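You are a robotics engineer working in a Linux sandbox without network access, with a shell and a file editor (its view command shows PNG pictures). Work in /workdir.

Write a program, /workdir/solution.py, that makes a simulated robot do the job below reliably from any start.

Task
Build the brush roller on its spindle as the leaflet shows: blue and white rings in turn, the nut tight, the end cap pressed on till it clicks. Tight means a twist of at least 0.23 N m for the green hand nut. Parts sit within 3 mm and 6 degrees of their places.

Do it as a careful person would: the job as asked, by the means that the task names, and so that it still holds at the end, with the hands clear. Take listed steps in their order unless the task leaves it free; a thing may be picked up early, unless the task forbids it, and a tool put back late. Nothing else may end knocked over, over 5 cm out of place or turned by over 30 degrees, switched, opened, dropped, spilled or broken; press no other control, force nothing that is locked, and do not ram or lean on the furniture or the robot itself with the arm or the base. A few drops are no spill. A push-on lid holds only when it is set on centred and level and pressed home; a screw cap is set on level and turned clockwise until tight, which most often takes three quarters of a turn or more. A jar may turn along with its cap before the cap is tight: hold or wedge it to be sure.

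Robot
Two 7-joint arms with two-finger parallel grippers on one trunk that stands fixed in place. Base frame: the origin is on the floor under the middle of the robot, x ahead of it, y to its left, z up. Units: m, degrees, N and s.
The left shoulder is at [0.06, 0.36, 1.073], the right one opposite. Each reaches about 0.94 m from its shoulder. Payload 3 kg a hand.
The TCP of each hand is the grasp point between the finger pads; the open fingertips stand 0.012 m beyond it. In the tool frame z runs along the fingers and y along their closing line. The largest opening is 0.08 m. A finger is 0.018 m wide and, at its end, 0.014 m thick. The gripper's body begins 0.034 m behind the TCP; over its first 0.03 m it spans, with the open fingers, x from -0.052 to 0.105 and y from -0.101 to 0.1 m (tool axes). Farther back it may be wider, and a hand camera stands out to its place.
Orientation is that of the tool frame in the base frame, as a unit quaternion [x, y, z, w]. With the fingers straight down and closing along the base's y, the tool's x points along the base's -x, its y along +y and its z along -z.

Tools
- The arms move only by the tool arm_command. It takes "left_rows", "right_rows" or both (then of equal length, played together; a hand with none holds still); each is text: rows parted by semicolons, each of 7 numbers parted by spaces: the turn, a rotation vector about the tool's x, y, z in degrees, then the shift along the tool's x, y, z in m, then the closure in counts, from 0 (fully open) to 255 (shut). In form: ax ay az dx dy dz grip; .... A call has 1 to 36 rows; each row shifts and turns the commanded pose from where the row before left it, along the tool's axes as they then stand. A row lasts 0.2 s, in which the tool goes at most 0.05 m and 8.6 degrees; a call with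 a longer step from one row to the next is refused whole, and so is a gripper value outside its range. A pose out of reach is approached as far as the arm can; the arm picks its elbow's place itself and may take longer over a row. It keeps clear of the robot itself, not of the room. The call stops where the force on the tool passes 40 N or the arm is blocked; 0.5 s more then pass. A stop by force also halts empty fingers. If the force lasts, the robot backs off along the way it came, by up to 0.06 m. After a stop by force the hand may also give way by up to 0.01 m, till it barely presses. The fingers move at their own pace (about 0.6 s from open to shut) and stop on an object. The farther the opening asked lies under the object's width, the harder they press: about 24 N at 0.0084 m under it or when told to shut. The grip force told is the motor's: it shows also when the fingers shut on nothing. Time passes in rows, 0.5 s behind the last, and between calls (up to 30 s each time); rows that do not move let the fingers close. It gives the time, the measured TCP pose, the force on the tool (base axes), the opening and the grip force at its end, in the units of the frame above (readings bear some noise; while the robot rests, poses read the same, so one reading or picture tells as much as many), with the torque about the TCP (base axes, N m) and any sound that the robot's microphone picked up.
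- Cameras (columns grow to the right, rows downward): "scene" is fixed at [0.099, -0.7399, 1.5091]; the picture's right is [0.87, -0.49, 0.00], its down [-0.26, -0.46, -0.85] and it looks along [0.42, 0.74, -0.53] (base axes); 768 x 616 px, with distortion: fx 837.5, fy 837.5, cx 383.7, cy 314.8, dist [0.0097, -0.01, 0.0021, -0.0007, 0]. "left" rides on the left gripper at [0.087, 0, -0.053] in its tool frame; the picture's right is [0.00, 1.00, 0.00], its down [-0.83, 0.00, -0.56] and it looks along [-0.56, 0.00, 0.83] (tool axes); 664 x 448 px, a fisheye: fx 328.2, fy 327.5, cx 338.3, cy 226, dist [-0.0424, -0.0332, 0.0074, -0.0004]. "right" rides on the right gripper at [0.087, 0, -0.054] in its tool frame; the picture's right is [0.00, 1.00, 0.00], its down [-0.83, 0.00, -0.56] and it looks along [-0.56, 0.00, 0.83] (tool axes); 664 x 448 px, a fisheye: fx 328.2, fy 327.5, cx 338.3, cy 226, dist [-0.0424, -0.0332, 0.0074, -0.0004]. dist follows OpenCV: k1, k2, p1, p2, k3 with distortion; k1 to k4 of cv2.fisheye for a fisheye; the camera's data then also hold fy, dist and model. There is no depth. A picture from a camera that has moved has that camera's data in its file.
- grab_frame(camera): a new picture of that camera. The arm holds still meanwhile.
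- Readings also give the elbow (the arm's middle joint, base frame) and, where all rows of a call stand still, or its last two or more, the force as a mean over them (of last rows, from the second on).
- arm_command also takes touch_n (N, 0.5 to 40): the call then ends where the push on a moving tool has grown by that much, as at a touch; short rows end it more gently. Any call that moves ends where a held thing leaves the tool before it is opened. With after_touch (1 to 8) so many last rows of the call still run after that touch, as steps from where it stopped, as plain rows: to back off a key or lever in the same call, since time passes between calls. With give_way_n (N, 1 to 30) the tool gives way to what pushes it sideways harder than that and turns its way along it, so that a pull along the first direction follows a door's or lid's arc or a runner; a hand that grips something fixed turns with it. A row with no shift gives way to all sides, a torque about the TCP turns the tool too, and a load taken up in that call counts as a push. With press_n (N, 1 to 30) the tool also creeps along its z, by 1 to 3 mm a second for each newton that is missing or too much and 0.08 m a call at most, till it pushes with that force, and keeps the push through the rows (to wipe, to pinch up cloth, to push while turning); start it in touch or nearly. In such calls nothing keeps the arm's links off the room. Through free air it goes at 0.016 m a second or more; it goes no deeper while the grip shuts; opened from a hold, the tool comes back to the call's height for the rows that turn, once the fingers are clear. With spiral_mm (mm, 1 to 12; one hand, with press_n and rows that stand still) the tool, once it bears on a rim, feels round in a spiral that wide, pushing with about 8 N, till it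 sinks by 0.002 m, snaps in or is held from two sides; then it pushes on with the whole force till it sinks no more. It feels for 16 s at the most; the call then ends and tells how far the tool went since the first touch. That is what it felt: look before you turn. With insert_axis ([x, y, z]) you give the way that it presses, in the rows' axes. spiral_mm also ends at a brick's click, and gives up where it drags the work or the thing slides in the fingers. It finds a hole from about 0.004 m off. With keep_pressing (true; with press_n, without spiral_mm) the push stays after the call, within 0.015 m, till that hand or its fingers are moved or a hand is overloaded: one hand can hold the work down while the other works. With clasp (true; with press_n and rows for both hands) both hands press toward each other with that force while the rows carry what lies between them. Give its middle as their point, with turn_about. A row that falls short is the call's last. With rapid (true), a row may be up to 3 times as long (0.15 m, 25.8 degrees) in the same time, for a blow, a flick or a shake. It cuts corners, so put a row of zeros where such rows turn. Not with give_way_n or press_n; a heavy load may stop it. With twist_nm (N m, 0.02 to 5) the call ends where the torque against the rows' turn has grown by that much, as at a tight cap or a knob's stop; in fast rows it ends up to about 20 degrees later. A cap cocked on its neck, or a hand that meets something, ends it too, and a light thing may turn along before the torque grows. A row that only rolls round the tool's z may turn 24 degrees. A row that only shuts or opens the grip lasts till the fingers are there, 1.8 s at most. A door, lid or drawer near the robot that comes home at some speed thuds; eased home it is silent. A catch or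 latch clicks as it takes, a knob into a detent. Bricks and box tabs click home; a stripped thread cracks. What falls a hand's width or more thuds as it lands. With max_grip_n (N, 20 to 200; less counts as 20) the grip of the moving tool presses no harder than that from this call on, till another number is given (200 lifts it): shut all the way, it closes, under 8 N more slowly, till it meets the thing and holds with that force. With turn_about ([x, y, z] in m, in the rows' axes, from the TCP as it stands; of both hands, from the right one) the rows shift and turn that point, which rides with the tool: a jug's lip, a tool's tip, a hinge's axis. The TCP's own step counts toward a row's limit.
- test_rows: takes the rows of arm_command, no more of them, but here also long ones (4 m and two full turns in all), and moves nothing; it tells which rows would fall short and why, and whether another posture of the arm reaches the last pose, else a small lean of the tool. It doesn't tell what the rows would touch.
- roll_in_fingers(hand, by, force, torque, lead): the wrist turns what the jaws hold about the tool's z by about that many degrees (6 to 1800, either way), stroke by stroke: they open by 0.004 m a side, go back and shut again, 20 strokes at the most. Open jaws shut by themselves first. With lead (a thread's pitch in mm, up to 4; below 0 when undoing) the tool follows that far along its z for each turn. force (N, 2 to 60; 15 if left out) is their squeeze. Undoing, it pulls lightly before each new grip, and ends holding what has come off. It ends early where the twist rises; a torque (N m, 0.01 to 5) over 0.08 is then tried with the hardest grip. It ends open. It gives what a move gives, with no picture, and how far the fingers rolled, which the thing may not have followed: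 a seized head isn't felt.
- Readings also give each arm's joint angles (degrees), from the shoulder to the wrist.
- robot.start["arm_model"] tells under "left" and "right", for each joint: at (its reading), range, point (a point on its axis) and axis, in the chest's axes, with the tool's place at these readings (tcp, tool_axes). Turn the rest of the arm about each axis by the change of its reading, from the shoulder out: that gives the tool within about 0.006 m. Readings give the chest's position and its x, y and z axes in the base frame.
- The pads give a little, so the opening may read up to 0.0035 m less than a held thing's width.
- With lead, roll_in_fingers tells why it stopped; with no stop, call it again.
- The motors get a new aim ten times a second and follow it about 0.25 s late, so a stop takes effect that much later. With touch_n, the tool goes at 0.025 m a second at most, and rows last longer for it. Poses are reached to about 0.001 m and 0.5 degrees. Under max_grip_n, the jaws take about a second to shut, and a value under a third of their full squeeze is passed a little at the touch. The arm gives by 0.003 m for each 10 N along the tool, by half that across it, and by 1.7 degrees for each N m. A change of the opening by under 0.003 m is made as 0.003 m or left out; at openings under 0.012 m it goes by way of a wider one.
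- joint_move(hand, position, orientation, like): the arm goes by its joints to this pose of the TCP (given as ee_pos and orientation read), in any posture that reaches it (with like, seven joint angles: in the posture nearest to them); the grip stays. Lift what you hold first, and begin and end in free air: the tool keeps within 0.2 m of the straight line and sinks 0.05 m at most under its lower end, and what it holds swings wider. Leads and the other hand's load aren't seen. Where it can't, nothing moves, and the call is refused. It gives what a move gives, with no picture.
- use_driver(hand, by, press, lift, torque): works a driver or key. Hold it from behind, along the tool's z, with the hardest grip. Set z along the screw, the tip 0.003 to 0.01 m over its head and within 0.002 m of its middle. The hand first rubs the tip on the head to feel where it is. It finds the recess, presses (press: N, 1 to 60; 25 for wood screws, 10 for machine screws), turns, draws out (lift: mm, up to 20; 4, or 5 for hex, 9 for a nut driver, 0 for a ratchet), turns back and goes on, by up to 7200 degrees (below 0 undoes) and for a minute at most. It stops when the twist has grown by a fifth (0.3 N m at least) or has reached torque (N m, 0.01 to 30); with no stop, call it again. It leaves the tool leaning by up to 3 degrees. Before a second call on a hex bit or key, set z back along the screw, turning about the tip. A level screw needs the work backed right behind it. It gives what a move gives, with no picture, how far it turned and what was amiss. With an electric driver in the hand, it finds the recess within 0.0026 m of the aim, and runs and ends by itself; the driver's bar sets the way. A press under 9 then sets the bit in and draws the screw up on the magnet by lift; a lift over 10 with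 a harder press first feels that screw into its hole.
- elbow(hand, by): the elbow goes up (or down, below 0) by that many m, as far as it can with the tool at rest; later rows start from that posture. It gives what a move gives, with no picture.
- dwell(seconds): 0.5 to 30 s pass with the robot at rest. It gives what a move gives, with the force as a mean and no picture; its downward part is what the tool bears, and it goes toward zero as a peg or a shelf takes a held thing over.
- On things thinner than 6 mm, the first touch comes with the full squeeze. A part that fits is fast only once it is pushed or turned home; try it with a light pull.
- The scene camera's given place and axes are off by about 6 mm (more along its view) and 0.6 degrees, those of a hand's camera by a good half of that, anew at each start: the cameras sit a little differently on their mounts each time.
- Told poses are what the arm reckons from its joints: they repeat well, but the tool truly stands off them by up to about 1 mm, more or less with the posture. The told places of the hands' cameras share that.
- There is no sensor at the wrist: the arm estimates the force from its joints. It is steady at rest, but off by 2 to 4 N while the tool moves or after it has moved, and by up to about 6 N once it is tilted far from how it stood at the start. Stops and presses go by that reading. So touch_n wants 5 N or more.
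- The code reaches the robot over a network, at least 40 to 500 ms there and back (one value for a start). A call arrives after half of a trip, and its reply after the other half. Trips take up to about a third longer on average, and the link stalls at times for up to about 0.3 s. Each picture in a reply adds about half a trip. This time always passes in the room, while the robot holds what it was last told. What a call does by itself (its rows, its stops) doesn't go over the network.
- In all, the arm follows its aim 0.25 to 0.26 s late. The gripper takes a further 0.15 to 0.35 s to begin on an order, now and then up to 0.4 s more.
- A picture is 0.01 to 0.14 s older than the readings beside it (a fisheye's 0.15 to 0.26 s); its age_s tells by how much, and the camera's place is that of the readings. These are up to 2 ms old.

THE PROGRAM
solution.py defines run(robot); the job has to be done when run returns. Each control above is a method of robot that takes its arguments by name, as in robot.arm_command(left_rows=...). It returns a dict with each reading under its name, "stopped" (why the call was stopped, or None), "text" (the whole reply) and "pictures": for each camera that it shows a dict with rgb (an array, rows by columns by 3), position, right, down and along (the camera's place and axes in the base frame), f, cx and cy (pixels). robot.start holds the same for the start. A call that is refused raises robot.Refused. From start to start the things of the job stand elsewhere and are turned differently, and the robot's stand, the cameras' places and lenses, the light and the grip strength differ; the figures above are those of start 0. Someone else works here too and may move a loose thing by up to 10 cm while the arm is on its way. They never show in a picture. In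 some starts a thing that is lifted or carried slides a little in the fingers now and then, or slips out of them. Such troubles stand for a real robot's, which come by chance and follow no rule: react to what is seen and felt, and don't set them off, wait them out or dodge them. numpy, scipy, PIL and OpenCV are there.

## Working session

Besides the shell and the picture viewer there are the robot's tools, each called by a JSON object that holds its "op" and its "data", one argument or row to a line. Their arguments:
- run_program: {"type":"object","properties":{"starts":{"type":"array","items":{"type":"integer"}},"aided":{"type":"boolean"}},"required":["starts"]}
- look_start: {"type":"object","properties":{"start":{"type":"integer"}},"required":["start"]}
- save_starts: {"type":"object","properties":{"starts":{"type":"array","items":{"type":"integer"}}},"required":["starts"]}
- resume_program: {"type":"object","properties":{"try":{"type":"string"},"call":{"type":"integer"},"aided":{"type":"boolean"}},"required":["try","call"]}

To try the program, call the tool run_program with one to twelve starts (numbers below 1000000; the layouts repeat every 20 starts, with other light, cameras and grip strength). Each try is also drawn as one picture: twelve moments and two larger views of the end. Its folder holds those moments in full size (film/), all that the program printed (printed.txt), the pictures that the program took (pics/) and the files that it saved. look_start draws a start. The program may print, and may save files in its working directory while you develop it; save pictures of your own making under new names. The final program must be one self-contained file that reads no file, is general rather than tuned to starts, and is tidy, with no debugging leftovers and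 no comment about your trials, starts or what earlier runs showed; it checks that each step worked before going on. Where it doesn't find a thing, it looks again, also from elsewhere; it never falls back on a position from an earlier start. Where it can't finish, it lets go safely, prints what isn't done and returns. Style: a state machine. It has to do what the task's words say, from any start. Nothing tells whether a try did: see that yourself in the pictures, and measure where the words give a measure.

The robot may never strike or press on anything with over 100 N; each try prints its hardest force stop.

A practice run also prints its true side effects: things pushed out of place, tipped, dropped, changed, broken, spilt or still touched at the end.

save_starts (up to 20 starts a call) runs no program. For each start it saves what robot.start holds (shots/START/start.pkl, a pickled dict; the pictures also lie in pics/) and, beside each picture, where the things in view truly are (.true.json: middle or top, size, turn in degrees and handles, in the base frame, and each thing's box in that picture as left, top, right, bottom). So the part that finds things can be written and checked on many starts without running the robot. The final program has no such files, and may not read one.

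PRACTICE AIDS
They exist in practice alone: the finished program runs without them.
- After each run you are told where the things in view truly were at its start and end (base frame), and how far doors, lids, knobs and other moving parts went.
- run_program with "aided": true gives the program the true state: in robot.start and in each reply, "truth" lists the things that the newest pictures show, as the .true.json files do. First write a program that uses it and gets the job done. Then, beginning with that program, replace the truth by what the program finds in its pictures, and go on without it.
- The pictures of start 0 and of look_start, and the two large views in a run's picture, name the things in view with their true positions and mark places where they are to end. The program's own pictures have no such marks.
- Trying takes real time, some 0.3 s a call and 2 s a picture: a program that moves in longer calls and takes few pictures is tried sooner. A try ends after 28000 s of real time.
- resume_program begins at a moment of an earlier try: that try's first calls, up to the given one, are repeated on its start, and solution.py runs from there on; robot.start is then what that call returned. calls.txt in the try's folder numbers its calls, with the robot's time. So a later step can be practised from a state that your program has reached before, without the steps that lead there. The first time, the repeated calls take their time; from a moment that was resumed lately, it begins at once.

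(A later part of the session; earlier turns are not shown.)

```bash
cd /workdir/dev && cat src/d_job.py
```

```text
# ---------------------------------------------------------------- the job

# x, y (towards the hand's own side), z, yaw (likewise) and lean of the poses from which a hand looks over the table
LOOKOUTS = ((0.50, 0.24, 1.08, 0, 10), (0.64, 0.26, 1.06, 75, 10), (0.68, 0.24, 1.06, 0, 0),
            (0.64, 0.20, 1.06, -80, 10), (0.60, 0.10, 1.06, -10, -25), (0.56, 0.06, 1.08, -10, 20))
ASIDES = (0.0, 0.1, -0.1)  # how far they are shifted along y at each new attempt
TIGHT, THREAD_LEAD = 0.23, 1.25  # N m, mm


class Job:
    """Each state is a method that returns the next state; LIMITS says how often one may run for one part."""
    LIMITS = {"survey": 3, "search": 5, "seek_stand": 4, "choose": 24, "align": 8, "reseat": 3, "tighten": 4, "press_cap": 4}

    def __init__(self, robot):
        self.robot = robot
        self.hands = [Hand(robot, "left"), Hand(robot, "right")]
        self.hand = None  # the one that is at work; the other is parked
        self.room = Room()
        self.step = 0
        self.part = self.grasp = None  # the part in question as it lies, and how it is taken
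        self.held = None  # the part in the jaws, in the tool frame
        self.stud = None  # the stand as the working hand's camera places it
        self.fastened = False
        self.failed_grasps, self.runs = [], Counter()

    def run(self):
        state = self.survey
        while state:
            self.runs[state.__name__] += 1
            if self.runs[state.__name__] > self.LIMITS.get(state.__name__, 50):
                print(f"Giving up after repeated attempts to {state.__name__.replace('_', ' ')}.")
                state = self.finish
            state = state()

    @property
    def kind(self):
        return ORDER[self.step]

    # ------------------------------------------------------------ shared moves

    def park(self, hand):
        hand.rise_to(self.room.safe_height if self.room.stand else 1.06)
        hand.jump(np.array([0.42, 0.47 * hand.arm.side, 1.1]), FINGERS_DOWN)

    def use(self, hand):
        if self.hand not in (None, hand):
            self.park(self.hand)
        self.hand = hand

    def look_from(self, p, R):
        view = self.hand.look_from(p, R)
        if self.room.stand:
            balance(view, self.room)
            self.hand.gain = view.gain
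        return view

    def look_round(self, hand, aside):
        self.use(hand)
        self.park(hand)
        side = hand.arm.side
        return [self.look_from(np.array([x, y * side + aside, z]), pointing_down(yaw * side, lean))
                for x, y, z, yaw, lean in LOOKOUTS]

    def go_over(self, way):
        """Brings the working hand to the start of a way."""
        self.hand.rise_to(self.room.safe_height)
        return self.hand.jump(*way.hover, way.q)

    def come_upright(self):
        """Brings a hand that can do so over the spindle with its fingers straight down; gives the way on."""
        nut = Part("nut", np.array([0, 0, 0.0045]), FINGERS_DOWN)
        for hand in sorted(self.hands, key=lambda hand: hand is not self.hand):
            if way := way_to_spindle(hand, nut, self.room, reserve=0.008):
                self.use(hand)
                return way if self.go_over(way) else None
        return None

    def straddle(self):
        """Sets the open fingers round the part on top of the spindle; gives that part, None if that fails."""
        way = self.come_upright()
        if way is None:
            return None
        hand, shape, R = self.hand, SHAPES[self.kind], way.hover[1]
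        hand.set_opening(2 * shape.radius + 0.016)
        part = find_on_spindle(self.kind, [self.look_from(*pose) for pose in way.looks], self.room)
        if part is None:
            return None
        goal = part.centre + UP * (FINGERTIP - shape.height / 2)
        for height in (TIP + 0.035, TIP + 0.025):
            hand.move(np.r_[goal[:2], self.room.stand.foot[2] + height], R)
        hand.lower_to(goal, R)
        return part if hand.is_at(goal, R) else None

    def leave_spindle(self):
        self.hand.jaws(max(self.hand.width, 2 * SHAPES[self.kind].radius + 0.016))
        self.held = None
        self.hand.rise_to(self.room.stand.at(TIP + 0.05)[2])

    def depth(self):
        """How far the held part's underside is below the spindle's tip."""
        return (over_tip(self.held, self.stud, self.hand.R, 0.0) - self.hand.p)[2]

    def push_on(self):
        """Takes the held part down the spindle, feeling for the way where it catches; True if it got far enough."""
        hand, goal = self.hand, DEPTHS[self.kind]
        if self.depth() < goal - 0.0025:
            hand.move(hand.p - UP * (goal - self.depth()), step=0.005, touch_n=TOUCH)
        if self.depth() < goal - 0.0025 and hand.holds():
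            hand.press(8, spiral_mm=3)
        return self.depth() > goal - 0.0025 or not hand.holds()

    def wrench(self):
        """Turns the seated nut on in small steps till it is well over tight or the grip gives; gives the twist reached."""
        hand, twists, best = self.hand, [0.0, 0.0], 0.0
        hand.roll(-100 - hand.rolled())
        idle = np.mean([hand.roll(3, rest=3) for _ in range(4)])
        hand.jaws(0.0)
        while best < 1.75 * TIGHT and len(twists) < 50 and hand.holds():
            twists.append(hand.roll(3, rest=3) - idle)
            best = max(best, np.mean(twists[-3:]))
        return best

    def set_down(self, put):
        """Lays the held part down with the hand at the pose of put, and notes where it lies."""
        hand = self.hand
        if self.go_over(put.way) and hand.travel(put.way.looks):
            hand.lower_to(put.p, put.R)
        if hand.holds():
            self.room.parts.append(settled(self.held.carried_to(hand.p, hand.R), self.room))
        hand.jaws(put.opening + 0.004)
        self.held = None
        self.go_back(put.way)

    def go_back(self, way):
        self.hand.travel([pose for pose in way.looks[::-1] + [way.hover] if pose[0][2] > self.hand.p[2] - 0.003])

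    # ------------------------------------------------------------ states

    def survey(self):
        """Calibrates both hands' cameras and maps the board, the stand, the surroundings and the parts."""
        room, views, clouds = self.room, [], []
        for hand in self.hands:
            hand.set_opening(MAX_OPENING)
            self.park(hand)
        for hand in self.hands:
            own = self.look_round(hand, ASIDES[self.runs["survey"] - 1])
            hand.mount, cloud = calibrate(own)
            views += own
            clouds.append(cloud)
        cloud = np.vstack(clouds)
        room.board, board_quality = find_board(views, 0.745)
        for view in views:
            balance(view, room)
        stand, stand_quality = find_stand(views, room)
        if min(board_quality, stand_quality) < 0.18:
            return self.survey
        room.stand = stand
        map_surroundings(views, cloud, room)
        update_parts(views, room, ORDER)
        return self.choose

    def search(self):
        """Looks over the table again for the parts that are missing."""
        room, views = self.room, []
        for hand in sorted(self.hands, key=lambda hand: hand is not self.hand):
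            hand.set_opening(MAX_OPENING)
            views += self.look_round(hand, room.stand.foot[1] + ASIDES[self.runs["search"] % 3 - 1])
            room.stand = track_stand(views, room) or room.stand
            update_parts(views, room, ORDER[self.step:])
            if not room.missing(ORDER[self.step:]):
                break
        return self.choose

    def seek_stand(self):
        """Looks over the table for the stand, which is not where it was."""
        room = self.room
        stand, quality = find_stand(self.look_round(self.hand, room.stand.foot[1] + ASIDES[self.runs["seek_stand"] % 3 - 1]), room)
        if quality < 0.2:
            return self.seek_stand
        room.stand = stand
        return self.align if self.held else self.check

    def choose(self):
        """Picks the next part; of several alike the hardest to get at goes first, while the stack is low."""
        room = self.room
        if room.missing(ORDER[self.step:]) and not self.runs["search"]:
            return self.search
        plans = [(plan_grasp(part, self.hands, room, self.failed_grasps), part) for part in room.parts if part.kind == self.kind]
        plans = [plan for plan in plans if plan[0]]
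        if not plans:
            room.parts = [part for part in room.parts if part.kind != self.kind]
            return self.search
        self.grasp, self.part = max(plans, key=lambda plan: plan[0].cost)
        return self.approach

    def approach(self):
        """Comes down over the part, looking on the way whether it still lies there."""
        room, grasp, hand = self.room, self.grasp, self.grasp.hand
        self.use(hand)
        hand.set_opening(grasp.opening)
        path = grasp.way.looks + [(grasp.p, grasp.R)]
        if not self.go_over(grasp.way) or hand.arm.follow(hand.q, path, room, grasp.opening, self.part, daring=1.2) is None:
            self.failed_grasps.append(grasp)
            return self.choose
        views = []
        for pose in [grasp.way.hover] + grasp.way.looks:
            views.append(self.look_from(*pose))
            if not hand.is_at(*pose):
                self.failed_grasps.append(grasp)
                return self.withdraw
            if not still_there(self.part, views[-1], room):
                room.parts.remove(self.part)
                update_parts(views[-1:], room, ORDER[self.step:])
                return self.withdraw
        seen = identify(self.kind, self.part.centre, views[1:], room)
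        if seen and seen.axis @ self.part.axis < 0:
            seen = seen.flipped()
        room.parts.remove(self.part)
        room.parts += [seen] if seen else []
        if not seen or np.linalg.norm(seen.centre - self.part.centre) > 0.006 or angle(seen.axis, self.part.axis) > 7:
            return self.withdraw
        tilt = swing(self.part.axis, seen.axis)
        self.grasp = grasp._replace(p=seen.centre + tilt @ (grasp.p - self.part.centre), R=tilt @ grasp.R)
        self.part = seen
        return self.take

    def withdraw(self):
        """Goes back up the way it came."""
        self.go_back(self.grasp.way)
        if not self.held:
            return self.choose
        if not self.hand.holds():
            return self.lost
        return self.align if self.grasp.put_lean is None else self.shift

    def take(self):
        hand, grasp = self.hand, self.grasp
        floor = self.room.hand_clearance(grasp.p, grasp.R, grasp.opening, self.part)[0]
        hand.lower_to(grasp.p + UP * max(0.0, 0.0008 - floor), grasp.R)
        if hand.is_at(grasp.p, grasp.R):
            hand.jaws(0.0)
        if hand.spans(self.kind) or hand.holds() and grasp.put_lean is not None:
            self.room.parts.remove(self.part)
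            self.held = self.part.seen_from(hand.p, hand.R)
            self.held = squared(self.held) if grasp.put_lean is None else self.held
        else:
            hand.jaws(grasp.opening)
            self.failed_grasps.append(grasp)
        return self.withdraw

    def shift(self):
        """Sets the part down in the open, turned as planned, from where it can be taken better."""
        grasp = self.grasp
        leans = sorted(LEANS, key=lambda lean: abs(lean - grasp.put_lean))[:3]
        puts = (plan_put_down(self.hand, self.held, grasp.opening, lean, self.room) for lean in leans)
        self.set_down(next(filter(None, puts), grasp))
        return self.choose

    def lost(self):
        """The part has left the jaws: lets it come to rest, then sees whether it fell on the spindle or beside it."""
        print(f"The {SHAPES[self.kind].label} slipped from the fingers.")
        self.held = None
        self.robot.dwell(seconds=3)
        return self.check

    def align(self):
        """Carries the part to the spindle and measures both of them in the same two pictures."""
        hand, room = self.hand, self.room
        way = way_to_spindle(hand, self.held, room)
        if way is None:
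            return self.put_back
        arrived = self.go_over(way)
        views = [self.look_from(*pose) for pose in way.looks if arrived and hand.holds()]
        if not hand.holds():
            return self.lost
        if not arrived:
            return self.align
        retry = self.runs["align"] > 1
        held = fit_part(self.held, views, np.diag([0.002 if retry else 0.001, 0.001, 0.003]) @ hand.R,
                        [(0, 6 if retry else 2.5, 0)], tool_frame)
        if held.quality < 0.3:
            return self.align if not retry else self.put_back
        # The jaws hold the part in their middle, so what is seen of an offset is the camera's own.
        hand.mount[0] -= 0.7 * held.centre[1]
        self.held = replace(held, centre=held.centre * [1, 0.3, 1])
        for view in views:
            view.remount(hand.mount)
        self.stud = find_stud(views, room)
        if self.stud is None:
            return self.seek_stand
        room.stand = replace(self.stud, foot=np.r_[self.stud.foot[:2], room.stand.foot[2]])
        return self.thread

    def thread(self):
        """Lowers the part over the stud and on to the shaft."""
        hand = self.hand
        R = min(threading_axes(self.held, self.stud), key=lambda R: turn_between(R, hand.R))
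        if not self.held.shape.keyed:
            R = swing(hand.R @ self.held.axis, UP) @ hand.R
        for gap in (0.02, 0.011, 0.003):
            hand.move(over_tip(self.held, self.stud, R, gap), R)
        hand.heard = ""
        return self.release if self.push_on() else self.ease_on

    def ease_on(self):
        """A keyed part that rests on the shaft's shoulder is turned a little; any other is aligned anew."""
        hand, level = self.hand, self.hand.R
        if self.held.shape.keyed and self.depth() > TIP - SHOULDER - 0.004:
            for yaw in (12, -12, 24, -24):
                R = about_z(yaw) @ level
                hand.move(over_tip(self.held, self.stud, hand.R, SHOULDER - TIP + 0.004), step=0.005)
                hand.move(over_tip(self.held, self.stud, R, SHOULDER - TIP + 0.004), R)
                if self.push_on():
                    return self.release
        hand.move(over_tip(self.held, self.stud, hand.R, STUD_LOOK), step=0.005, touch_n=10)
        if self.depth() > 0:
            return self.release
        return self.align if hand.holds() else self.lost

    def release(self):
        self.leave_spindle()
        return self.check

    def check(self):
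        """Looks from the side whether the part sits in its place on the spindle."""
        hand, room = self.hand, self.room
        hand.set_opening(MAX_OPENING)
        hand.rise_to(room.safe_height)
        views = []
        for yaw in (0, 40, -40):
            towards = about_z(yaw) @ inwards(hand, room.stand.foot)
            pose = np.r_[(room.stand.foot + 0.07 * towards)[:2], room.safe_height], pointing_down(bearing(-towards))
            hand.jump(*pose)
            views.append(self.look_from(*pose))
            stand = track_stand(views, room)
            if stand is None:
                return self.seek_stand
            room.stand = stand
            self.part = find_on_spindle(self.kind, views[-1:], room)
            if self.part:
                break
        else:
            update_parts(views, room, ORDER[self.step:])
            return self.choose
        bottom = self.part.centre[2] - self.part.shape.height / 2 - room.stand.foot[2]
        if self.kind == "nut" and not (self.fastened and bottom < room.stack + 0.004):
            return self.tighten
        if self.kind == "cap" and not self.fastened:
            return self.press_cap
        if bottom > max(room.stack + 0.006, TIP - 0.046):
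            return self.reseat
        return self.next_part

    def reseat(self):
        """Takes hold again of a part that has not slid down."""
        part = self.straddle()
        if part:
            self.hand.jaws(0.0)
        if not part or not self.hand.spans(self.kind):
            return self.release
        self.held = squared(part.seen_from(self.hand.p, self.hand.R))
        self.stud = replace(self.room.stand, foot=np.r_[part.centre[:2], self.room.stand.foot[2]])
        return self.release if self.push_on() else self.ease_on

    def tighten(self):
        """Runs the nut down till the twist rises, then turns it on as hard as the grip allows."""
        if self.straddle():
            hand = self.hand
            for _ in range(5):
                reply = self.robot.roll_in_fingers(hand=hand.name, by=1800, force=20, torque=TIGHT + 0.07, lead=THREAD_LEAD)
                if not hand.read(reply) or hand.p[2] < self.room.stand.at(self.room.stack + 0.005)[2]:
                    break
            self.fastened = self.wrench() > TIGHT
        return self.release

    def press_cap(self):
        """Presses the cap home with the shut fingertips, till it is heard to snap."""
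        self.fastened = any("snap" in hand.heard for hand in self.hands)
        if not self.fastened and (way := self.come_upright()):
            hand, top = self.hand, self.part.centre + UP * self.part.shape.height / 2
            hand.heard = ""
            hand.jaws(0.0)
            hand.move(top + UP * (FINGERTIP + 0.015), way.hover[1])
            hand.move(top + UP * (FINGERTIP - 0.004), step=0.003, touch_n=TOUCH)
            hand.press(min(30, 22 + 4 * self.runs["press_cap"]), rows=10)
            self.fastened = "snap" in hand.heard
            hand.rise_to(top[2] + 0.04)
        return self.check

    def next_part(self):
        print(f"Step {self.step + 1}: the {SHAPES[self.kind].label} is on.")
        self.room.stack = SHOULDER if self.kind == "disc" else self.room.stack + SHAPES[self.kind].height
        self.step += 1
        self.fastened, self.failed_grasps, self.runs = False, [], Counter()
        return self.choose if self.step < len(ORDER) else self.finish

    def put_back(self):
        self.set_down(self.grasp)
        self.failed_grasps.append(self.grasp)
        return self.choose

    def finish(self):
        if self.held:
            self.set_down(self.grasp)
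        if self.hand:
            self.park(self.hand)
        left = ", ".join(SHAPES[kind].label for kind in ORDER[self.step:])
        print(f"Not done: {left}." if left else "The brush roller is built.")


def run(robot):
    Job(robot).run()
```

```bash
cd /workdir/dev && cat src/c_tparts.py src/c_uplan.py
```

```text
# ---------------------------------------------------------------- finding the parts

SEEN = 0.45


def shows(view, part, room):
    """Whether all of a part lies in plain sight."""
    rim = part.centre + rim_strokes(part.shape.radius + 0.002, 0.0, 12)[:, 0] @ part.axes.T
    return view.sees(rim).mean() > 0.8 and room.spindle_hides(view.origin, rim).mean() < 0.2


def likeness(part, views):
    """How well, from 0 to 1, the part's colour fills its place in the views and ends there."""
    shape, scores = part.shape, []
    faces = [-shape.height / 2 * 0.7, shape.height / 2 * 0.7]
    inner = np.vstack([rim_strokes(shape.radius * share, z, 24)[:, 0] for share in (0.68, 0.85) for z in faces])
    outer = np.vstack([rim_strokes(shape.radius + 0.003, z / 0.7 + np.copysign(0.003, z), 36)[:, 0] for z in faces])
    for view in views:
        inside, around = (part.centre + points @ part.axes.T for points in (inner, outer))
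        around = around[cv2.convexHull(view.project(around).astype(np.float32), returnPoints=False).ravel()]
        scores.append(np.mean(colour_of(part.kind, view.colours(inside)))
                      - 0.7 * np.mean(colour_of(part.kind, view.colours(around))))
    return float(np.mean(scores))


def resting_poses(kind, spot, room):
    """The ways in which a part may lie at about a spot: flat, leaning on an edge, or on its rim."""
    r, half = SHAPES[kind].radius, SHAPES[kind].height / 2
    spot = spot * [1, 1, 0]
    floors = set(room.floor_under(spot + rim_strokes(0.006, 0.0, 4)[:, 0]))
    poses = [Part(kind, spot + UP * (floor + half)) for floor in floors]
    for outside, low, step in ((room.outside_board, room.table, BOARD_THICKNESS),
                               (room.outside_plate, room.board.foot[2], PLATE_TOP)):
        outward = unit([*(outside(spot + 1e-4 * np.eye(3)[:2]) - outside(spot)), 0])
        for tilt in np.radians([11, 16, 23, 32, 42]):
            shift = step / np.tan(tilt) - r * np.cos(tilt) + half * np.sin(tilt) - outside(spot)
            if abs(shift) < 0.012 and step < 2 * r * np.sin(tilt):
                centre = spot + outward * shift + UP * (low + r * np.sin(tilt) + half * np.cos(tilt))
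                poses.append(Part(kind, centre, turn(np.cross(UP, outward) * tilt)))
    return poses + [Part(kind, spot + UP * (max(floors) + r), about_z(yaw) @ turn([0, np.pi / 2, 0]))
                    for yaw in range(0, 180, 20)]


def settled(part, room):
    """The part once it has come to rest on a face or on its rim."""
    axis = UP * np.sign(part.axis[2]) if abs(part.axis[2]) > 0.5 else unit(part.axis * [1, 1, 0])
    part = replace(part, axes=swing(part.axis, axis) @ part.axes)
    part = replace(part, centre=np.r_[part.centre[:2], room.floor_under(part.centre) + part.half_extent(UP)])
    return part.flipped() if axis[2] < 0 and part.kind not in ONE_WAY_UP else part


def refined(part, views, slack):
    """The part, fitted to the views; one that lies level or on its rim stays so."""
    upright = abs(part.axis[2])
    tilts = [] if upright > 0.999 else [UP * 7] if upright < 0.001 else [axis * 7 for axis in part.axes.T[:2]]
    return fit_part(part, views, np.diag([slack, slack, 0.002 if len(views) > 1 else 0.0005]), tilts)


def evidence(part, views):
    """How well edges and colours together bear out a fitted part; over SEEN it counts as seen."""
    return part.quality + 0.3 * likeness(part, views)


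def identify(kind, spot, views, room):
    """The part of a kind that the views show at about a spot, if any."""
    poses = resting_poses(kind, spot, room)
    views = sorted((view for view in views if shows(view, poses[0], room)), key=lambda v: np.linalg.norm(v.origin - spot))[:4]
    if not views:
        return None
    for size in (0.005, 0.002):
        nudges = np.mgrid[-1:2, -1:2, 0:1].reshape(3, -1).T * size
        poses = [max((replace(pose, centre=pose.centre + nudge) for nudge in nudges), key=lambda p: likeness(p, views))
                 for pose in poses]
        best = max(likeness(pose, views) for pose in poses)
        poses = sorted((pose for pose in poses if likeness(pose, views) > max(0.22, best - 0.2)),
                       key=lambda pose: -likeness(pose, views) - 0.1 * abs(pose.axis[2]))[:4]
        if not poses:
            return None
    fits = [refined(pose, views, 0.002) for pose in poses]
    part = max(fits, key=lambda fit: evidence(fit, views) + 0.015 * (fit.axis[2] > 0.999))
    part.note=[(round(angle(f.axis,UP)),round(f.quality,2),round(likeness(f,views),2)) for f in fits]
    return part if evidence(part, views) > SEEN and likeness(part, views) > 0.25 else None


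def likely_spots(kind, picture, room):
    """Where a plan picture has a patch of a part's colour and size, the likeliest first."""
    radius = SHAPES[kind].radius / CELL
    distance = np.hypot(*np.mgrid[-20:21, -20:21])
    inside, around = distance < radius + 0.5, np.abs(distance - radius - 4) < 2
    mask = (colour_of(kind, picture) & room.ground).astype(np.float32)
    response = cv2.filter2D(mask, -1, inside / inside.sum() - 0.8 * around / around.sum())
    for _ in range(8):
        row, column = np.unravel_index(response.argmax(), response.shape)
        if response[row, column] < 0.15:
            break
        cv2.circle(response, (int(column), int(row)), int(1.3 * radius), 0.0, -1)
        yield np.r_[PLAN[row, column], room.table]


def update_parts(views, room, kinds):
    """Forgets the parts that the views show to be gone, and looks in them for those of kinds that are missing."""
    for part in list(room.parts):
        plain = [view for view in views if shows(view, part, room)]
        if plain and max(likeness(part, [view]) for view in plain) < 0.2:
            room.parts.remove(part)
    points = at_height(PLAN, cv2.blur(room.floor_under(at_height(PLAN, 0.0)), (9, 9)) + 0.008)
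    for group in [views] + [[view] for view in views if len(views) > 1]:
        missing = room.missing(kinds)
        picture = plan_picture(group, points, room.spindle_hides) if missing else None
        for kind, count in missing.items():
            for spot in likely_spots(kind, picture, room):
                if count and room.is_vacant(spot) and (part := identify(kind, spot, views, room)) and room.is_vacant(part.centre):
                    room.parts.append(part)
                    count -= 1


def still_there(part, view, room):
    """Whether a view leaves no doubt that a part lies where it is thought to."""
    if not shows(view, part, room):
        return True
    seen = refined(part, [view], 0.003)
    return np.linalg.norm(seen.centre - part.centre) < 0.006 and evidence(seen, [view]) > SEEN


def find_on_spindle(kind, views, room):
    """The part of a kind that sits on the spindle over the stack, if the views show one."""
    half = SHAPES[kind].height / 2
    poses = [Part(kind, room.stand.at(z + half)) for z in np.arange(room.stack, TIP + 0.002, 0.002)]

    def fit(pose):
        return likeness(pose, views) + 2 * edge_score(lambda _, view: part_outline(pose, view.origin, False), None, views, 2)

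    slack = 0.0007 * len(views)
    part = fit_part(max(poses, key=fit), views, np.diag([slack, slack, 0.002]), [])
    return part if part.quality > 0.25 and likeness(part, views) > 0.25 else None


# ---------------------------------------------------------------- planning

# hover: a pose high over the table and q, the posture there; looks: the poses to take pictures from
Way = namedtuple("Way", "hover q looks")
# put_lean: the lean at which the part is set down again, None if it goes on the spindle
Grasp = namedtuple("Grasp", "hand p R opening way cost put_lean", defaults=(0.0, None))
Search = namedtuple("Search", "yaw_step leans offsets elbows daring")
PLAIN = Search(10, (0, -8, 10, -15, 20, 30, 40), (0,), (0, 20, 38), 0.0)
WIDE = Search(6, range(-24, 53, 4), (0, -0.5, 0.5, -1, 1), (0, 20, 38), 0.0)
DARING = WIDE._replace(elbows=(0, 20, 38, 55, -30, -50, -65), daring=0.85)
LEANS = (-30, -24, -16, -8, 0, 10, 20, 30, 40, 46, 52)
NEAR_LOOK, FAR_LOOK, STUD_LOOK = 0.035, 0.09, 0.03
DEPTHS = dict.fromkeys(SHAPES, 0.043) | {"bush": 0.03, "nut": 0.015, "cap": 0.007}  # how far the hand takes a part on


def twist(hand, p, R):
    """By how much the hand is turned from facing away from its shoulder."""
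    return abs(wrap(bearing(R[:, 1]) - 90 - bearing(p - hand.arm.shoulder)))


def inwards(hand, p):
    return unit((hand.arm.shoulder - p) * [1, 1, 0])


def over_tip(held, stand, R, gap):
    """The TCP's place at which the held part's underside is gap over the spindle's tip."""
    return stand.at(TIP + gap + held.shape.height / 2) - R @ held.centre


def threading_axes(held, stand):
    """The tool axes that hold a part level, with its bore turned as the shaft is."""
    level = swing(held.axis, UP)
    corner = stand.yaw - bearing(level @ held.axes[:, 0])
    return [about_z(corner + yaw) @ level for yaw in range(0, 360, 60 if held.shape.keyed else 20)]


def way_to_spindle(hand, held, room, reserve=0.0):
    """The way to the spindle with a part in the hand; reserve is reach that has to be left over."""
    stand = replace(room.stand, foot=room.stand.foot - inwards(hand, room.stand.foot) * reserve)
    tip = stand.at(TIP)
    for R in sorted(threading_axes(held, stand), key=lambda R: twist(hand, tip, R)):
        above = over_tip(held, stand, R, STUD_LOOK)
        rays = [R @ (np.array([0.03, side, 0.035]) - CAMERA) for side in (0.035, -0.035)]
        looks = [(tip + ray / ray[2] * (above + R @ CAMERA - tip)[2] - R @ CAMERA, R) for ray in rays]
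        hover = np.r_[(above + inwards(hand, tip) * 0.04)[:2], room.safe_height + 0.04 * max(0, R[2, 0])]
        path = looks + [(above, R), (over_tip(held, stand, R, -DEPTHS[held.kind]), R)]
        for elbow in (10, 40):
            q = hand.arm.posture(hover, R, elbow)
            if q is not None and hand.arm.follow(q, path, room, 2 * held.shape.radius, spindle=False) is not None:
                return Way((hover, R), q, looks)
    return None


def can_thread(hand, held, room):
    """Whether the hand gets the part onto the spindle, however its bore may be turned."""
    return all(way_to_spindle(hand, replace(held, axes=held.axes @ about_z(spin)), room, reserve=0.008)
               for spin in ((0, 20, 40) if held.shape.keyed else (0,)))


def threading_poses(part, room, search):
    """Tool poses that take an upright part across its diameter with the hand clear."""
    shape = part.shape
    for lean, yaw in product(search.leans, range(-180, 180, search.yaw_step)):
        R = swing(UP, part.axis) @ pointing_down(yaw, lean)
        tips = 0.004 * R[:, 2] @ part.axis - FINGER_HALF * abs(R[:, 0] @ part.axis)
        lowest = part.centre - R[:, 2] * (FINGERTIP - 0.004) - part.axis * (shape.height / 2 + tips)
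        for offset in search.offsets if angle(-R[:, 2], UP) < 55 else ():
            aside = offset * (MAX_OPENING / 2 - 0.004 - shape.radius)
            for play, rise in ((0.008, 0.0015), (0.004, 0.0015), (0.008, 0.003), (0.004, 0.0045)):
                p = lowest + part.axis * rise + R[:, 1] * aside
                opening = min(MAX_OPENING, 2 * (shape.radius + play + abs(aside)))
                surfaces, things = room.hand_clearance(p, R, opening, part, search.daring)
                if surfaces > 0.0005 and things > 0:
                    cost = (abs(lean) / (6 if lean < 0 else 10) + angle(-R[:, 2], UP) / 15 + 500 * (0.008 - play)
                            + 700 * (rise - 0.0015) + 200 * max(0, 0.012 - things) + 100 * abs(aside))
                    yield cost, p, R, opening, None
                    break
                if things < -0.007:
                    break


def clear_pose(part, R, room, search, sideways=0.0):
    """The place and opening with which tool axes R get round a part in any pose, and what speaks against them."""
    for play in (0.006, 0.003):
        p, opening = part.centre - R @ [sideways, 0, 0.006], min(MAX_OPENING, 2 * (part.half_extent(R[:, 1]) + play))
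        lift = max(0.0, 0.001 - room.hand_clearance(p, R, opening, part)[0])
        surfaces, things = room.hand_clearance(p + UP * lift, R, opening, part, search.daring)
        if lift < 0.005 and surfaces > 0.0005 and things > 0:
            return 300 * (lift + abs(sideways) - play) + 200 * max(0, 0.012 - things), p + UP * lift, opening
    return None


def turning_poses(part, room, search):
    """Tool poses from which a change of lean stands a part up, or lays one that is upside down on its rim."""
    goal = 90 if part.tilt > 135 else 0
    toppling = abs(goal - np.degrees(np.arctan2(part.shape.radius, part.shape.height / 2)))
    for yaw, lean in product(range(-180, 180, 10) if part.tilt > 175 else bearing(part.axis) + np.array([0, 180]), LEANS):
        R = pointing_down(yaw, lean)
        if found := clear_pose(part, R, room, search):
            for put_lean in LEANS:
                amiss = abs(replace(part, axes=pointing_down(yaw, put_lean) @ R.T @ part.axes).tilt - goal)
                if amiss < 0.55 * toppling:
                    yield found[0] + amiss / 4 + lean / 40, found[1], R, found[2], put_lean


def shifting_poses(part, room, search):
    """Tool poses that get hold of a part in any way, to carry it out into the open."""
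    for yaw, lean, sideways in product(range(-180, 180, 10), LEANS, (0, -0.004, 0.004)):
        R = pointing_down(yaw, lean)
        if found := clear_pose(part, R, room, search, sideways):
            along = abs(R[:, 1] @ part.axis)
            yield found[0] + abs(lean) / 12 + 4 * along * np.sqrt(1 - along ** 2 + 1e-9), found[1], R, found[2], lean


def way_down(hand, part, room, p, R, opening, q, daring):
    """The way down to a grasp whose posture is q, None if there is no clear one."""
    near = p + (unit(part.axis + UP) if part.axis[2] > 0.7 else UP) * NEAR_LOOK
    looks = [(near + UP * (FAR_LOOK - NEAR_LOOK), R), (near, R)]
    q = hand.arm.follow(q, looks[::-1], room, opening, part, daring=daring)
    for pull_in in (0.0, 0.04, 0.08) if q is not None else ():
        hover = np.r_[(near + pull_in * inwards(hand, p))[:2], room.safe_height], R
        q_hover = hand.arm.follow(q, [hover], room, opening, part, daring=daring)
        if q_hover is not None:
            return Way(hover, q_hover, looks)
    return None


def free_spots(shape, hand, room):
    """Places on the board with room round them, the handiest first."""
    spots = room.bare_board()[::7]
    gaps = [-room.outside_board(spots), room.outside_plate(spots) - 0.02]
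    gaps += [np.linalg.norm(spots - part.centre, axis=1) - part.shape.radius for part in room.parts]
    handy = room.stand.foot + [-0.07, 0.19 * hand.arm.side, 0]
    merit = np.minimum(np.min(gaps, axis=0) - shape.radius, 0.04) - 0.1 * np.linalg.norm(spots - handy, axis=1)
    return spots[np.argsort(-merit)[:30:5]]


def plan_put_down(hand, held, opening, lean, room):
    """Where and how a hand sets what it holds on the board at a lean, None if it cannot."""
    for spot, yaw in product(free_spots(held.shape, hand, room), sorted(range(-180, 180, 20), key=abs)):
        R = pointing_down(yaw, lean)
        p = spot + UP * (held.half_extent(R[2]) + 0.0005) - R @ held.centre
        lift = max(0.0, 0.001 - room.hand_clearance(p, R, opening)[0])
        p = p + UP * lift
        if lift < 0.005 and room.hand_clearance(p, R, opening)[1] > 0 and (q := hand.arm.posture(p, R, 20)) is not None:
            if way := way_down(hand, held.carried_to(p, R), room, p, R, opening, q, 0.0):
                return Grasp(hand, p, R, opening, way)
    return None


def best_grasp(part, poses, search, hands, room, avoid):
    """The easiest of the poses that has a clear way down and on; avoid lists grasps that failed."""
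    options, out_of_reach, leads_on = [], set(), {}
    for number, (cost, p, R, opening, put_lean) in enumerate(poses(part, room, search)):
        for hand in hands:
            failures = sum(other.hand is hand and turn_between(other.R, R) < 25 for other in avoid)
            across = max(0, -hand.arm.side * (part.centre[1] - room.stand.foot[1]))
            total = cost + 4 * failures + 15 * across + twist(hand, p, R) / 90
            options += [(total + abs(elbow) / 15, number, hand, p, R, opening, put_lean, elbow) for elbow in search.elbows]
    for cost, number, hand, p, R, opening, put_lean, elbow in sorted(options, key=lambda option: option[0]):
        held = part.seen_from(p, R)
        sort = hand, put_lean, round(held.axis[0], 2), round(held.centre[0], 3)
        if (number, hand) in out_of_reach or leads_on.get(sort) is False:
            continue
        q = hand.arm.posture(p, R, elbow)
        if q is None:
            out_of_reach.add((number, hand))
        elif room.clearance(hand.arm.spheres(q), daring=search.daring)[1].min() > 0:
            if sort not in leads_on:
                leads_on[sort] = bool(can_thread(hand, squared(held), room) if put_lean is None
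                                      else plan_put_down(hand, held, opening, put_lean, room))
            if leads_on[sort] and (way := way_down(hand, part, room, p, R, opening, q, search.daring)):
                return Grasp(hand, p, R, opening, way, cost, put_lean)
    return None


def plan_grasp(part, hands, room, avoid=()):
    """A grasp for threading the part or, failing that, for turning it up or for shifting it."""
    tries = [(threading_poses, search) for search in (PLAIN, WIDE, DARING)] if part.tilt < 50 else [(turning_poses, WIDE)]
    for poses, search in tries + [(shifting_poses, WIDE), (shifting_poses, DARING)]:
        if grasp := best_grasp(part, poses, search, hands, room, avoid):
            return grasp
    return None


def squared(held):
    """A part in the tool frame, once the jaws have centred it and set it square."""
    return replace(held, centre=held.centre * [1, 0, 1], axes=swing(held.axis, unit(held.axis * [1, 0, 1])) @ held.axes)
```

```bash
cd /workdir/dev && cat src/b_view.py src/b_vz_fit.py
```

```text
# ---------------------------------------------------------------- pictures

OPPONENTS = np.array([[1 / 3, 1.2, 0.6], [1 / 3, -1.2, 0.6], [1 / 3, 0, -1.2]], np.float32)


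@lru_cache(maxsize=16)
def colour_slopes(view, blur):
    shade = np.log(view.rgb.astype(np.float32) + 20) @ OPPONENTS
    shade = cv2.GaussianBlur(shade, (0, 0), blur) * np.float32(np.hypot(blur, 0.8) * 2.5)
    return [cv2.Sobel(shade, -1, *order, scale=1 / 8) for order in ((1, 0), (0, 1))]


class View:
    """A hand camera's picture with its fisheye model and its corrected pose."""

    def __init__(self, picture, mount, tool, opening, gain):
        self.rgb = np.asarray(picture["rgb"])
        self.focal = np.array([picture["f"], picture["fy"]], float)
        self.middle = np.array([picture["cx"], picture["cy"]], float)
        self.dist = np.array(picture["dist"], float)
        told = Rotation.from_matrix(np.array([picture["right"], picture["down"], picture["along"]]).T).as_matrix()
        self.told = np.array(picture["position"], float), told
        self.tool, self.opening, self.gain = tool, opening, gain
        self._smooth = cv2.GaussianBlur(self.rgb, (0, 0), 0.8)
        self.remount(mount)

    def remount(self, mount):
        self.origin = self.told[0] + self.told[1] @ mount[:3]
        self.R = self.told[1] @ turn(mount[3:])

    def _stretch(self, theta):
        t, k = theta * theta, self.dist
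        return 1 + t * (k[0] + t * (k[1] + t * (k[2] + t * k[3])))

    def project(self, points):
        q = (points - self.origin) @ self.R
        r = np.hypot(q[..., 0], q[..., 1]) + 1e-12
        theta = np.minimum(np.arctan2(r, q[..., 2]), 1.5)
        return q[..., :2] * (theta * self._stretch(theta) / r)[..., None] * self.focal + self.middle

    def local_rays(self, pixels):
        m = (np.asarray(pixels, float) - self.middle) / self.focal
        bent = np.linalg.norm(m, axis=-1) + 1e-12
        theta = bent
        for _ in range(12):
            theta = bent / self._stretch(theta)
        return np.concatenate([m * (np.sin(theta) / bent)[..., None], np.cos(theta)[..., None]], -1)

    def rays(self, pixels):
        return self.local_rays(pixels) @ self.R.T

    def sees(self, points):
        """Which points fall in the picture, clear of the gripper's own fingers and body."""
        u, v = np.moveaxis(self.project(points), -1, 0)
        rows, columns = self.rgb.shape[:2]
        inside = (u > 2) & (u < columns - 3) & (v > 2) & (v < rows - 3)
        return inside & self.is_open(unit(points - self.origin), np.linalg.norm(points - self.origin, axis=-1))

    def is_open(self, rays, reach=1.0):
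        """Which rays lie within the lens's circle and pass the gripper on their way."""
        p, R = self.tool
        d, o = rays @ R, (self.origin - p) @ R
        free = rays @ self.R[:, 2] > np.cos(np.radians(53))
        for x in (-FINGER_HALF - 0.003, FINGER_HALF + 0.003):
            way = (x - o[0]) / np.minimum(d[..., 0], -1e-6)
            at = o + d * way[..., None]
            out, z = np.abs(at[..., 1]) - self.opening / 2, at[..., 2]
            finger = (z < FINGERTIP + 0.004) & (out > -0.003) & (out < FINGER_THICKNESS + 0.004 + 0.8 * np.maximum(0, -z))
            free &= (way > reach - 0.016) | ~finger & (z > -PALM + 0.008)
        return free

    def open_mask(self):
        rows, columns = self.rgb.shape[:2]
        return self.is_open(self.rays(np.mgrid[0:columns, 0:rows].T))

    def colours(self, points):
        """The white-balanced colours at a list or a grid of points."""
        pixels = self.project(points).astype(np.float32).reshape(len(points), -1, 2)
        found = cv2.remap(self._smooth, pixels, None, cv2.INTER_LINEAR)
        return (found * self.gain).astype(np.float32).reshape(points.shape)

    def edge_strength(self, pixels, normals, blur):
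        """How plainly, from 0 to 1, the colour changes across the normals at these pixels."""
        across, down = (cv2.remap(slope, pixels.astype(np.float32), None, cv2.INTER_LINEAR)
                        for slope in colour_slopes(self, blur))
        step = across * normals[..., :1] + down * normals[..., 1:]
        step = np.sqrt(np.einsum("...i,...i->...", step, step))
        return step / (step + 0.5)


# ---------------------------------------------------------------- calibrating the cameras

def matched_rays(views):
    """Features seen in two views: the views' numbers and the two rays in the cameras' axes."""
    sift, matcher = cv2.SIFT_create(contrastThreshold=0.02, enable_precise_upscale=True), cv2.BFMatcher()
    features = []
    for view in views:
        grey = cv2.cvtColor(view.rgb, cv2.COLOR_RGB2GRAY)
        keys, marks = sift.detectAndCompute(grey, cv2.erode(view.open_mask().astype(np.uint8), np.ones((7, 7))))
        features.append((view.local_rays(np.array([key.pt for key in keys]).reshape(-1, 2)), marks))
    pairs = []
    for a, (rays_a, marks_a) in enumerate(features):
        for b, (rays_b, marks_b) in enumerate(features[:a]):
            if min(len(rays_a), len(rays_b)) < 10:
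                continue
            normal = unit(np.cross(views[b].origin - views[a].origin, rays_a @ views[a].R.T))
            allowed = np.abs(normal @ views[b].R @ rays_b.T) < 0.04
            for best in matcher.knnMatch(marks_a, marks_b, k=2, mask=allowed.astype(np.uint8)):
                if len(best) == 2 and best[0].distance < min(0.7 * best[1].distance, 260):
                    pairs.append([a, b, *rays_a[best[0].queryIdx], *rays_b[best[0].trainIdx]])
    return np.array(pairs).reshape(-1, 8)


def triangulate(views, pairs):
    """Where the paired rays meet, by what angle they miss each other, and the angle between them."""
    origins, axes = np.array([v.origin for v in views]), np.array([v.R for v in views])
    a, b = pairs[:, 0].astype(int), pairs[:, 1].astype(int)
    da, db = np.einsum("nij,nj->ni", axes[a], pairs[:, 2:5]), np.einsum("nij,nj->ni", axes[b], pairs[:, 5:8])
    base, normal = origins[b] - origins[a], np.cross(da, db)
    spread = np.linalg.norm(normal, axis=1) + 1e-9
    depth = np.sum(np.cross(base, db) * normal, 1) / spread ** 2
    lever = np.hypot(np.linalg.norm(np.cross(base, da), axis=1), np.linalg.norm(np.cross(base, db), axis=1))
    return origins[a] + da * depth[:, None], np.sum(base * normal, 1) / lever, np.where(depth > 0.05, spread, 0)


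def calibrate(views):
    """Finds how a hand's camera truly sits on its mount; also gives the points that it saw."""
    pairs = matched_rays(views)
    pairs = pairs[triangulate(views, pairs)[2] > 0.03]
    usual = np.array([0.003] * 3 + [0.005] * 3)

    def misses(mount):
        for view in views:
            view.remount(mount)
        return np.r_[triangulate(views, pairs)[1] / 0.001, 0.5 * mount / usual]

    mount = np.zeros(6)
    for scale in (6.0, 2.0, 0.8):
        mount = least_squares(misses, mount, loss="cauchy", f_scale=scale, x_scale=usual).x
    fits = np.abs(misses(mount)[:-6]) < 1.5
    points, _, spread = triangulate(views, pairs)
    return mount, points[fits & (spread > 0.2)]


# ---------------------------------------------------------------- fitting outlines to edges
# An outline is an array of short strokes (two points each) with a weight for each stroke.

def rim_strokes(radius, z, count=48):
    """Strokes round the z axis; radius may be a function of the angle."""
    a = (np.arange(count)[:, None] + [0.45, 0.55]) * 2 * np.pi / count
    r = radius(a) if callable(radius) else radius
    return np.stack([r * np.cos(a), r * np.sin(a), np.full_like(a, z)], -1)


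def line_strokes(a, b, count):
    share = (np.arange(count)[:, None] + [0.45, 0.55]) / count
    return np.asarray(a) + share[..., None] * np.subtract(b, a)


def hexagon(flats):
    return lambda a: flats / np.cos(a % (np.pi / 3) - np.pi / 6)


def joined(pieces):
    return (np.concatenate([strokes for strokes, _ in pieces]),
            np.concatenate([np.broadcast_to(weight, len(strokes)) for strokes, weight in pieces]))


def flanks(radius, bottom, top, eye, count):
    """The two lines along which an upright cylinder meets the background."""
    half = np.arccos(min(1.0, radius / np.hypot(eye[0], eye[1])))
    angles = np.arctan2(eye[1], eye[0]) + np.array([half, -half])
    return np.concatenate([line_strokes([x, y, bottom], [x, y, top], count)
                           for x, y in zip(radius * np.cos(angles), radius * np.sin(angles))])


def turned_rims(profile, eye, ripple=lambda a: 0.0, count=48):
    """The rims of a turned body that the eye sees; its profile lists radius and height from the bottom up."""
    normals = [(0, -1)] + [(z1 - z0, r0 - r1) for (r0, z0), (r1, z1) in zip(profile, profile[1:])] + [(0, 1)]
    pieces = []
    for i, (radius, z) in enumerate(profile):
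        strokes = rim_strokes(lambda a: radius - ripple(a), z, count)
        to_eye = eye - strokes[:, 0]
        outward = np.sum(unit(strokes[:, 0, :2]) * to_eye[:, :2], axis=1)
        below, above = (n[0] * outward + n[1] * to_eye[:, 2] > 0 for n in normals[i:i + 2])
        pieces.append((strokes, np.where(below != above, 1.0, 0.15 * below) * 48 / count))
    return pieces


def part_outline(part, eye, detailed=True, phase=0.0):
    """Without detail, lobes and hexagons are taken as circles; phase is the angle at which a lobe lies."""
    shape, eye = part.shape, (eye - part.centre) @ part.axes
    r, (low, high) = shape.radius, shape.chamfers
    bottom, top = shape.recess[0] - shape.height / 2, shape.height / 2 - shape.recess[1]
    pieces = turned_rims([(r - low, bottom), (r, bottom + low), (r, top - high), (r - high, top)], eye,
                         lambda a: shape.ripple * (1 - detailed * np.cos(shape.lobes * (a - phase))) / 2,
                         max(48, 6 * shape.lobes))
    pieces.append((flanks(r - shape.ripple / 4, bottom + low, top - high, eye, 6), min(1.0, 0.7 * shape.height / r)))
    face, facing = np.copysign(shape.height / 2, eye[2]), float(abs(eye[2]) - top > 0.2 * np.linalg.norm(eye))
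    if shape.hub:
        pieces = [(strokes, weight * 0.5) for strokes, weight in pieces] + [(rim_strokes(shape.hub, face), facing)]
    if shape.bore:
        bore = hexagon(shape.bore) if shape.keyed and detailed else shape.bore * (1.05 if shape.keyed else 1)
        pieces.append((rim_strokes(bore, face, 36), facing * (1.0 if shape.keyed else 0.5)))
    strokes, weights = joined(pieces)
    return strokes @ part.axes.T + part.centre, weights


def climb(score, root, rounds=8, crowd=120):
    """A cross-entropy search from zero for the best score; root spans the first trials."""
    rng, mean, cover = np.random.default_rng(0), np.zeros(len(root)), root @ root.T
    for _ in range(rounds):
        steps = rng.standard_normal((crowd, len(root))) @ np.linalg.cholesky(cover).T
        steps[0] = 0
        best = steps[np.argsort(-score(mean + steps))[:12]]
        mean = mean + best.mean(0)
        cover = 0.25 * cover + 0.75 * (np.atleast_2d(np.cov(best.T)) + 0.3 * np.outer(best.mean(0), best.mean(0)))
    return mean


def traced(outline, x, view):
    """The strokes that a view shows: which they are, and their pixels, normals and weights."""
    strokes, weights = outline(x, view)
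    shown = (weights > 0) & view.sees(strokes[:, 0])
    ends = view.project(strokes[shown])
    return shown, ends[:, 0], unit(ends[:, 1] - ends[:, 0])[:, ::-1] * [1, -1], weights[shown]


def edge_score(outline, x, views, blur):
    total = weight = 0.0
    for view in views:
        shown, pixels, normals, weights = traced(outline, x, view)
        if shown.any():
            total += view.edge_strength(pixels[None], normals, blur)[0] @ weights
            weight += weights.sum()
    return total / max(weight, 20.0)


def fit_edges(outline, x, spread, views, blurs, near=False, pull=0.003, anchor=None):
    """Adjusts the numbers x, each by about its spread, till outline(x, view) lies on the pictures' edges.

    The pictures are blurred less at each step; near says that x is right to a pixel or two already.
    """
    x, spread = np.array(x, float), np.array(spread, float)
    anchor = x if anchor is None else np.array(anchor, float)
    for step, blur in enumerate(blurs):
        traces = []
        for view in views:
            shown, pixels, normals, weights = traced(outline, x, view)
            if shown.any():
                moved = [view.project(outline(x + nudge, view)[0][shown, 0]) for nudge in np.diag(spread) * 0.01]
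                traces.append((view, pixels, normals.astype(np.float32), weights, (np.array(moved) - pixels) * 100))
        if not traces:
            break
        total = max(sum(trace[3].sum() for trace in traces), 20.0)
        root = np.eye(len(x))
        if step or near:
            across = np.hstack([np.sum(slopes * normals, -1) * np.sqrt(weights) for _, _, normals, weights, slopes in traces])
            root = np.linalg.cholesky(np.linalg.inv(across @ across.T / total / (0.4 + 0.6 * blur) ** 2 + root))

        def score(trials):
            found = sum(view.edge_strength(pixels + np.tensordot(trials, slopes, 1), normals, blur) @ weights
                        for view, pixels, normals, weights, slopes in traces)
            return found / total - pull * np.sum((trials + (x - anchor) / spread) ** 2, axis=1)

        x = x + climb(score, root, crowd=120 if step or near else 240) * spread
    return x, edge_score(outline, x, views, blurs[-1])


def base_frame(view):
    return np.zeros(3), np.eye(3)


def tool_frame(view):
    return view.tool


def fit_hexagon(part, views, frame):
    """Turns the part about its axis till its first axis points at a corner of its bore."""
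    spins = np.arange(-30, 30, 1.5)
    slack = np.mgrid[-1:2, -1:2, -1:2].reshape(3, -1, 1, 1, 1) * 0.6
    scores = np.zeros(len(spins))
    for view in views:
        seen = part.carried_to(*frame(view))
        face = np.copysign(part.shape.height / 2, (view.origin - seen.centre) @ seen.axis)
        strokes = rim_strokes(hexagon(part.shape.bore), face, 48)
        ends = view.project(np.array([strokes @ (seen.axes @ about_z(spin)).T for spin in spins]) + seen.centre)
        normals = unit(ends[:, :, 1] - ends[:, :, 0])[..., ::-1] * [1, -1]
        pixels = ends[:, :, 0] + slack[0] * [1, 0] + slack[1] * [0, 1] + slack[2] * normals
        strength = view.edge_strength(pixels.reshape(-1, 48, 2), np.tile(normals, (len(pixels), 1, 1)), 0.7)
        scores += np.sqrt(strength).mean(1).reshape(-1, len(spins)).max(0)
    peak = np.maximum(0, scores - np.percentile(scores, 60))
    return replace(part, axes=part.axes @ turn(UP * np.angle(peak @ np.exp(6j * np.radians(spins))) / 6))


def fit_part(part, views, shifts, tilts, frame=base_frame):
    """Refines a part's pose; shifts and tilts list the vectors by about which it may move and turn.

    frame gives, for each view, the frame in which the part's pose is told.
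    """
    shape = part.shape
    moves = np.array([[*shift, 0, 0, 0] for shift in shifts] + [[0, 0, 0, *np.radians(tilt)] for tilt in tilts])
    axes, count = part.axes, len(moves)

    def posed(x):
        move = x[:count] @ moves
        return replace(part, centre=part.centre + move[:3], axes=turn(move[3:]) @ axes)

    def outline(x, view):
        return part_outline(posed(x).carried_to(*frame(view)), view.origin, len(x) > count, x[-1])

    x = np.r_[fit_edges(outline, np.zeros(count), np.ones(count), views, (4, 2, 1.2))[0], 0.0]
    if shape.keyed:
        axes = turn(x[:count] @ moves[:, 3:]).T @ fit_hexagon(posed(x), views, frame).axes
    if shape.lobes:
        x = max((np.r_[x[:count], phase] for phase in np.arange(8) * np.pi / 4 / shape.lobes),
                key=lambda trial: edge_score(outline, trial, views, 1.2))
    x, quality = fit_edges(outline, x, np.r_[np.ones(count), 0.05], views, (1.2, 0.7), True,
                           anchor=np.r_[np.zeros(count), x[-1]])
    part = replace(posed(x), quality=quality)
    return fit_hexagon(part, views, frame) if shape.keyed else part


def slab_outline(stand, half, bottom, top, eye, near_weights):
    """The rim of a rectangular slab; near_weights are those of the lower and upper edge of a side that faces the eye."""
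    axes = about_z(stand.yaw)
    eye = (eye - stand.foot) @ axes
    corners = np.array([[1, 1, 0], [-1, 1, 0], [-1, -1, 0], [1, -1, 0]]) * np.r_[half, 0]
    pieces = []
    for a, b in zip(corners, np.roll(corners, -1, 0)):
        facing = (eye - a) @ (a + b) > 0
        pieces += [(line_strokes(a + UP * top, b + UP * top, 24), near_weights[1] if facing else 1.0),
                   (line_strokes(a + UP * bottom, b + UP * bottom, 24), near_weights[0] * facing)]
    strokes, weights = joined(pieces)
    return strokes @ axes.T + stand.foot, weights


def plate_outline(stand, eye):
    return slab_outline(stand, (PLATE_HALF, PLATE_HALF), 0, PLATE_TOP, eye, (0.2, 1.0))


def spindle_outline(stand, eye, bare_from):
    """The stud and the hexagonal shaft, from the height bare_from upwards."""
    axes = about_z(stand.yaw)
    eye = (eye - stand.foot) @ axes
    neck = TIP - 0.003
    rims = turned_rims([(STUD_RADIUS, SHOULDER), (STUD_RADIUS, neck), (STUD_RADIUS - 0.001, TIP)], eye, count=24)
    pieces = [(strokes, weights * 0.5) for strokes, weights in rims[1:]]
    bottom = max(bare_from, SHOULDER + 0.002)
    pieces.append((flanks(STUD_RADIUS, bottom, neck, eye, 20), min(1.0, (neck - bottom) / 0.015)))
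    if bare_from < SHOULDER - 0.01:
        for a in np.radians(np.arange(0, 360, 60)):
            corner = np.array([np.cos(a), np.sin(a), 0]) * SHAFT_FLATS / np.cos(np.pi / 6)
            left, right = (np.array([np.cos(b), np.sin(b), 0]) @ (eye - corner) > 0 for b in (a - np.pi / 6, a + np.pi / 6))
            line = line_strokes(corner + UP * max(bare_from, SHOULDER - 0.05), corner + UP * (SHOULDER - 0.004), 16)
            pieces.append((line, min(1.0, (SHOULDER - bare_from) / 0.05) * (0.7 if left != right else 0.25 * left)))
    strokes, weights = joined(pieces)
    return strokes @ axes.T + stand.foot, weights


def fit_spindle(stand, views, bare_from):
    def outline(x, view):
        return spindle_outline(Stand(x, stand.yaw), view.origin, bare_from)

    foot, quality = fit_edges(outline, stand.foot, [0.002, 0.002, 0.0015], views, (2.5, 1.2, 0.7))
    return Stand(foot, stand.yaw), quality
```

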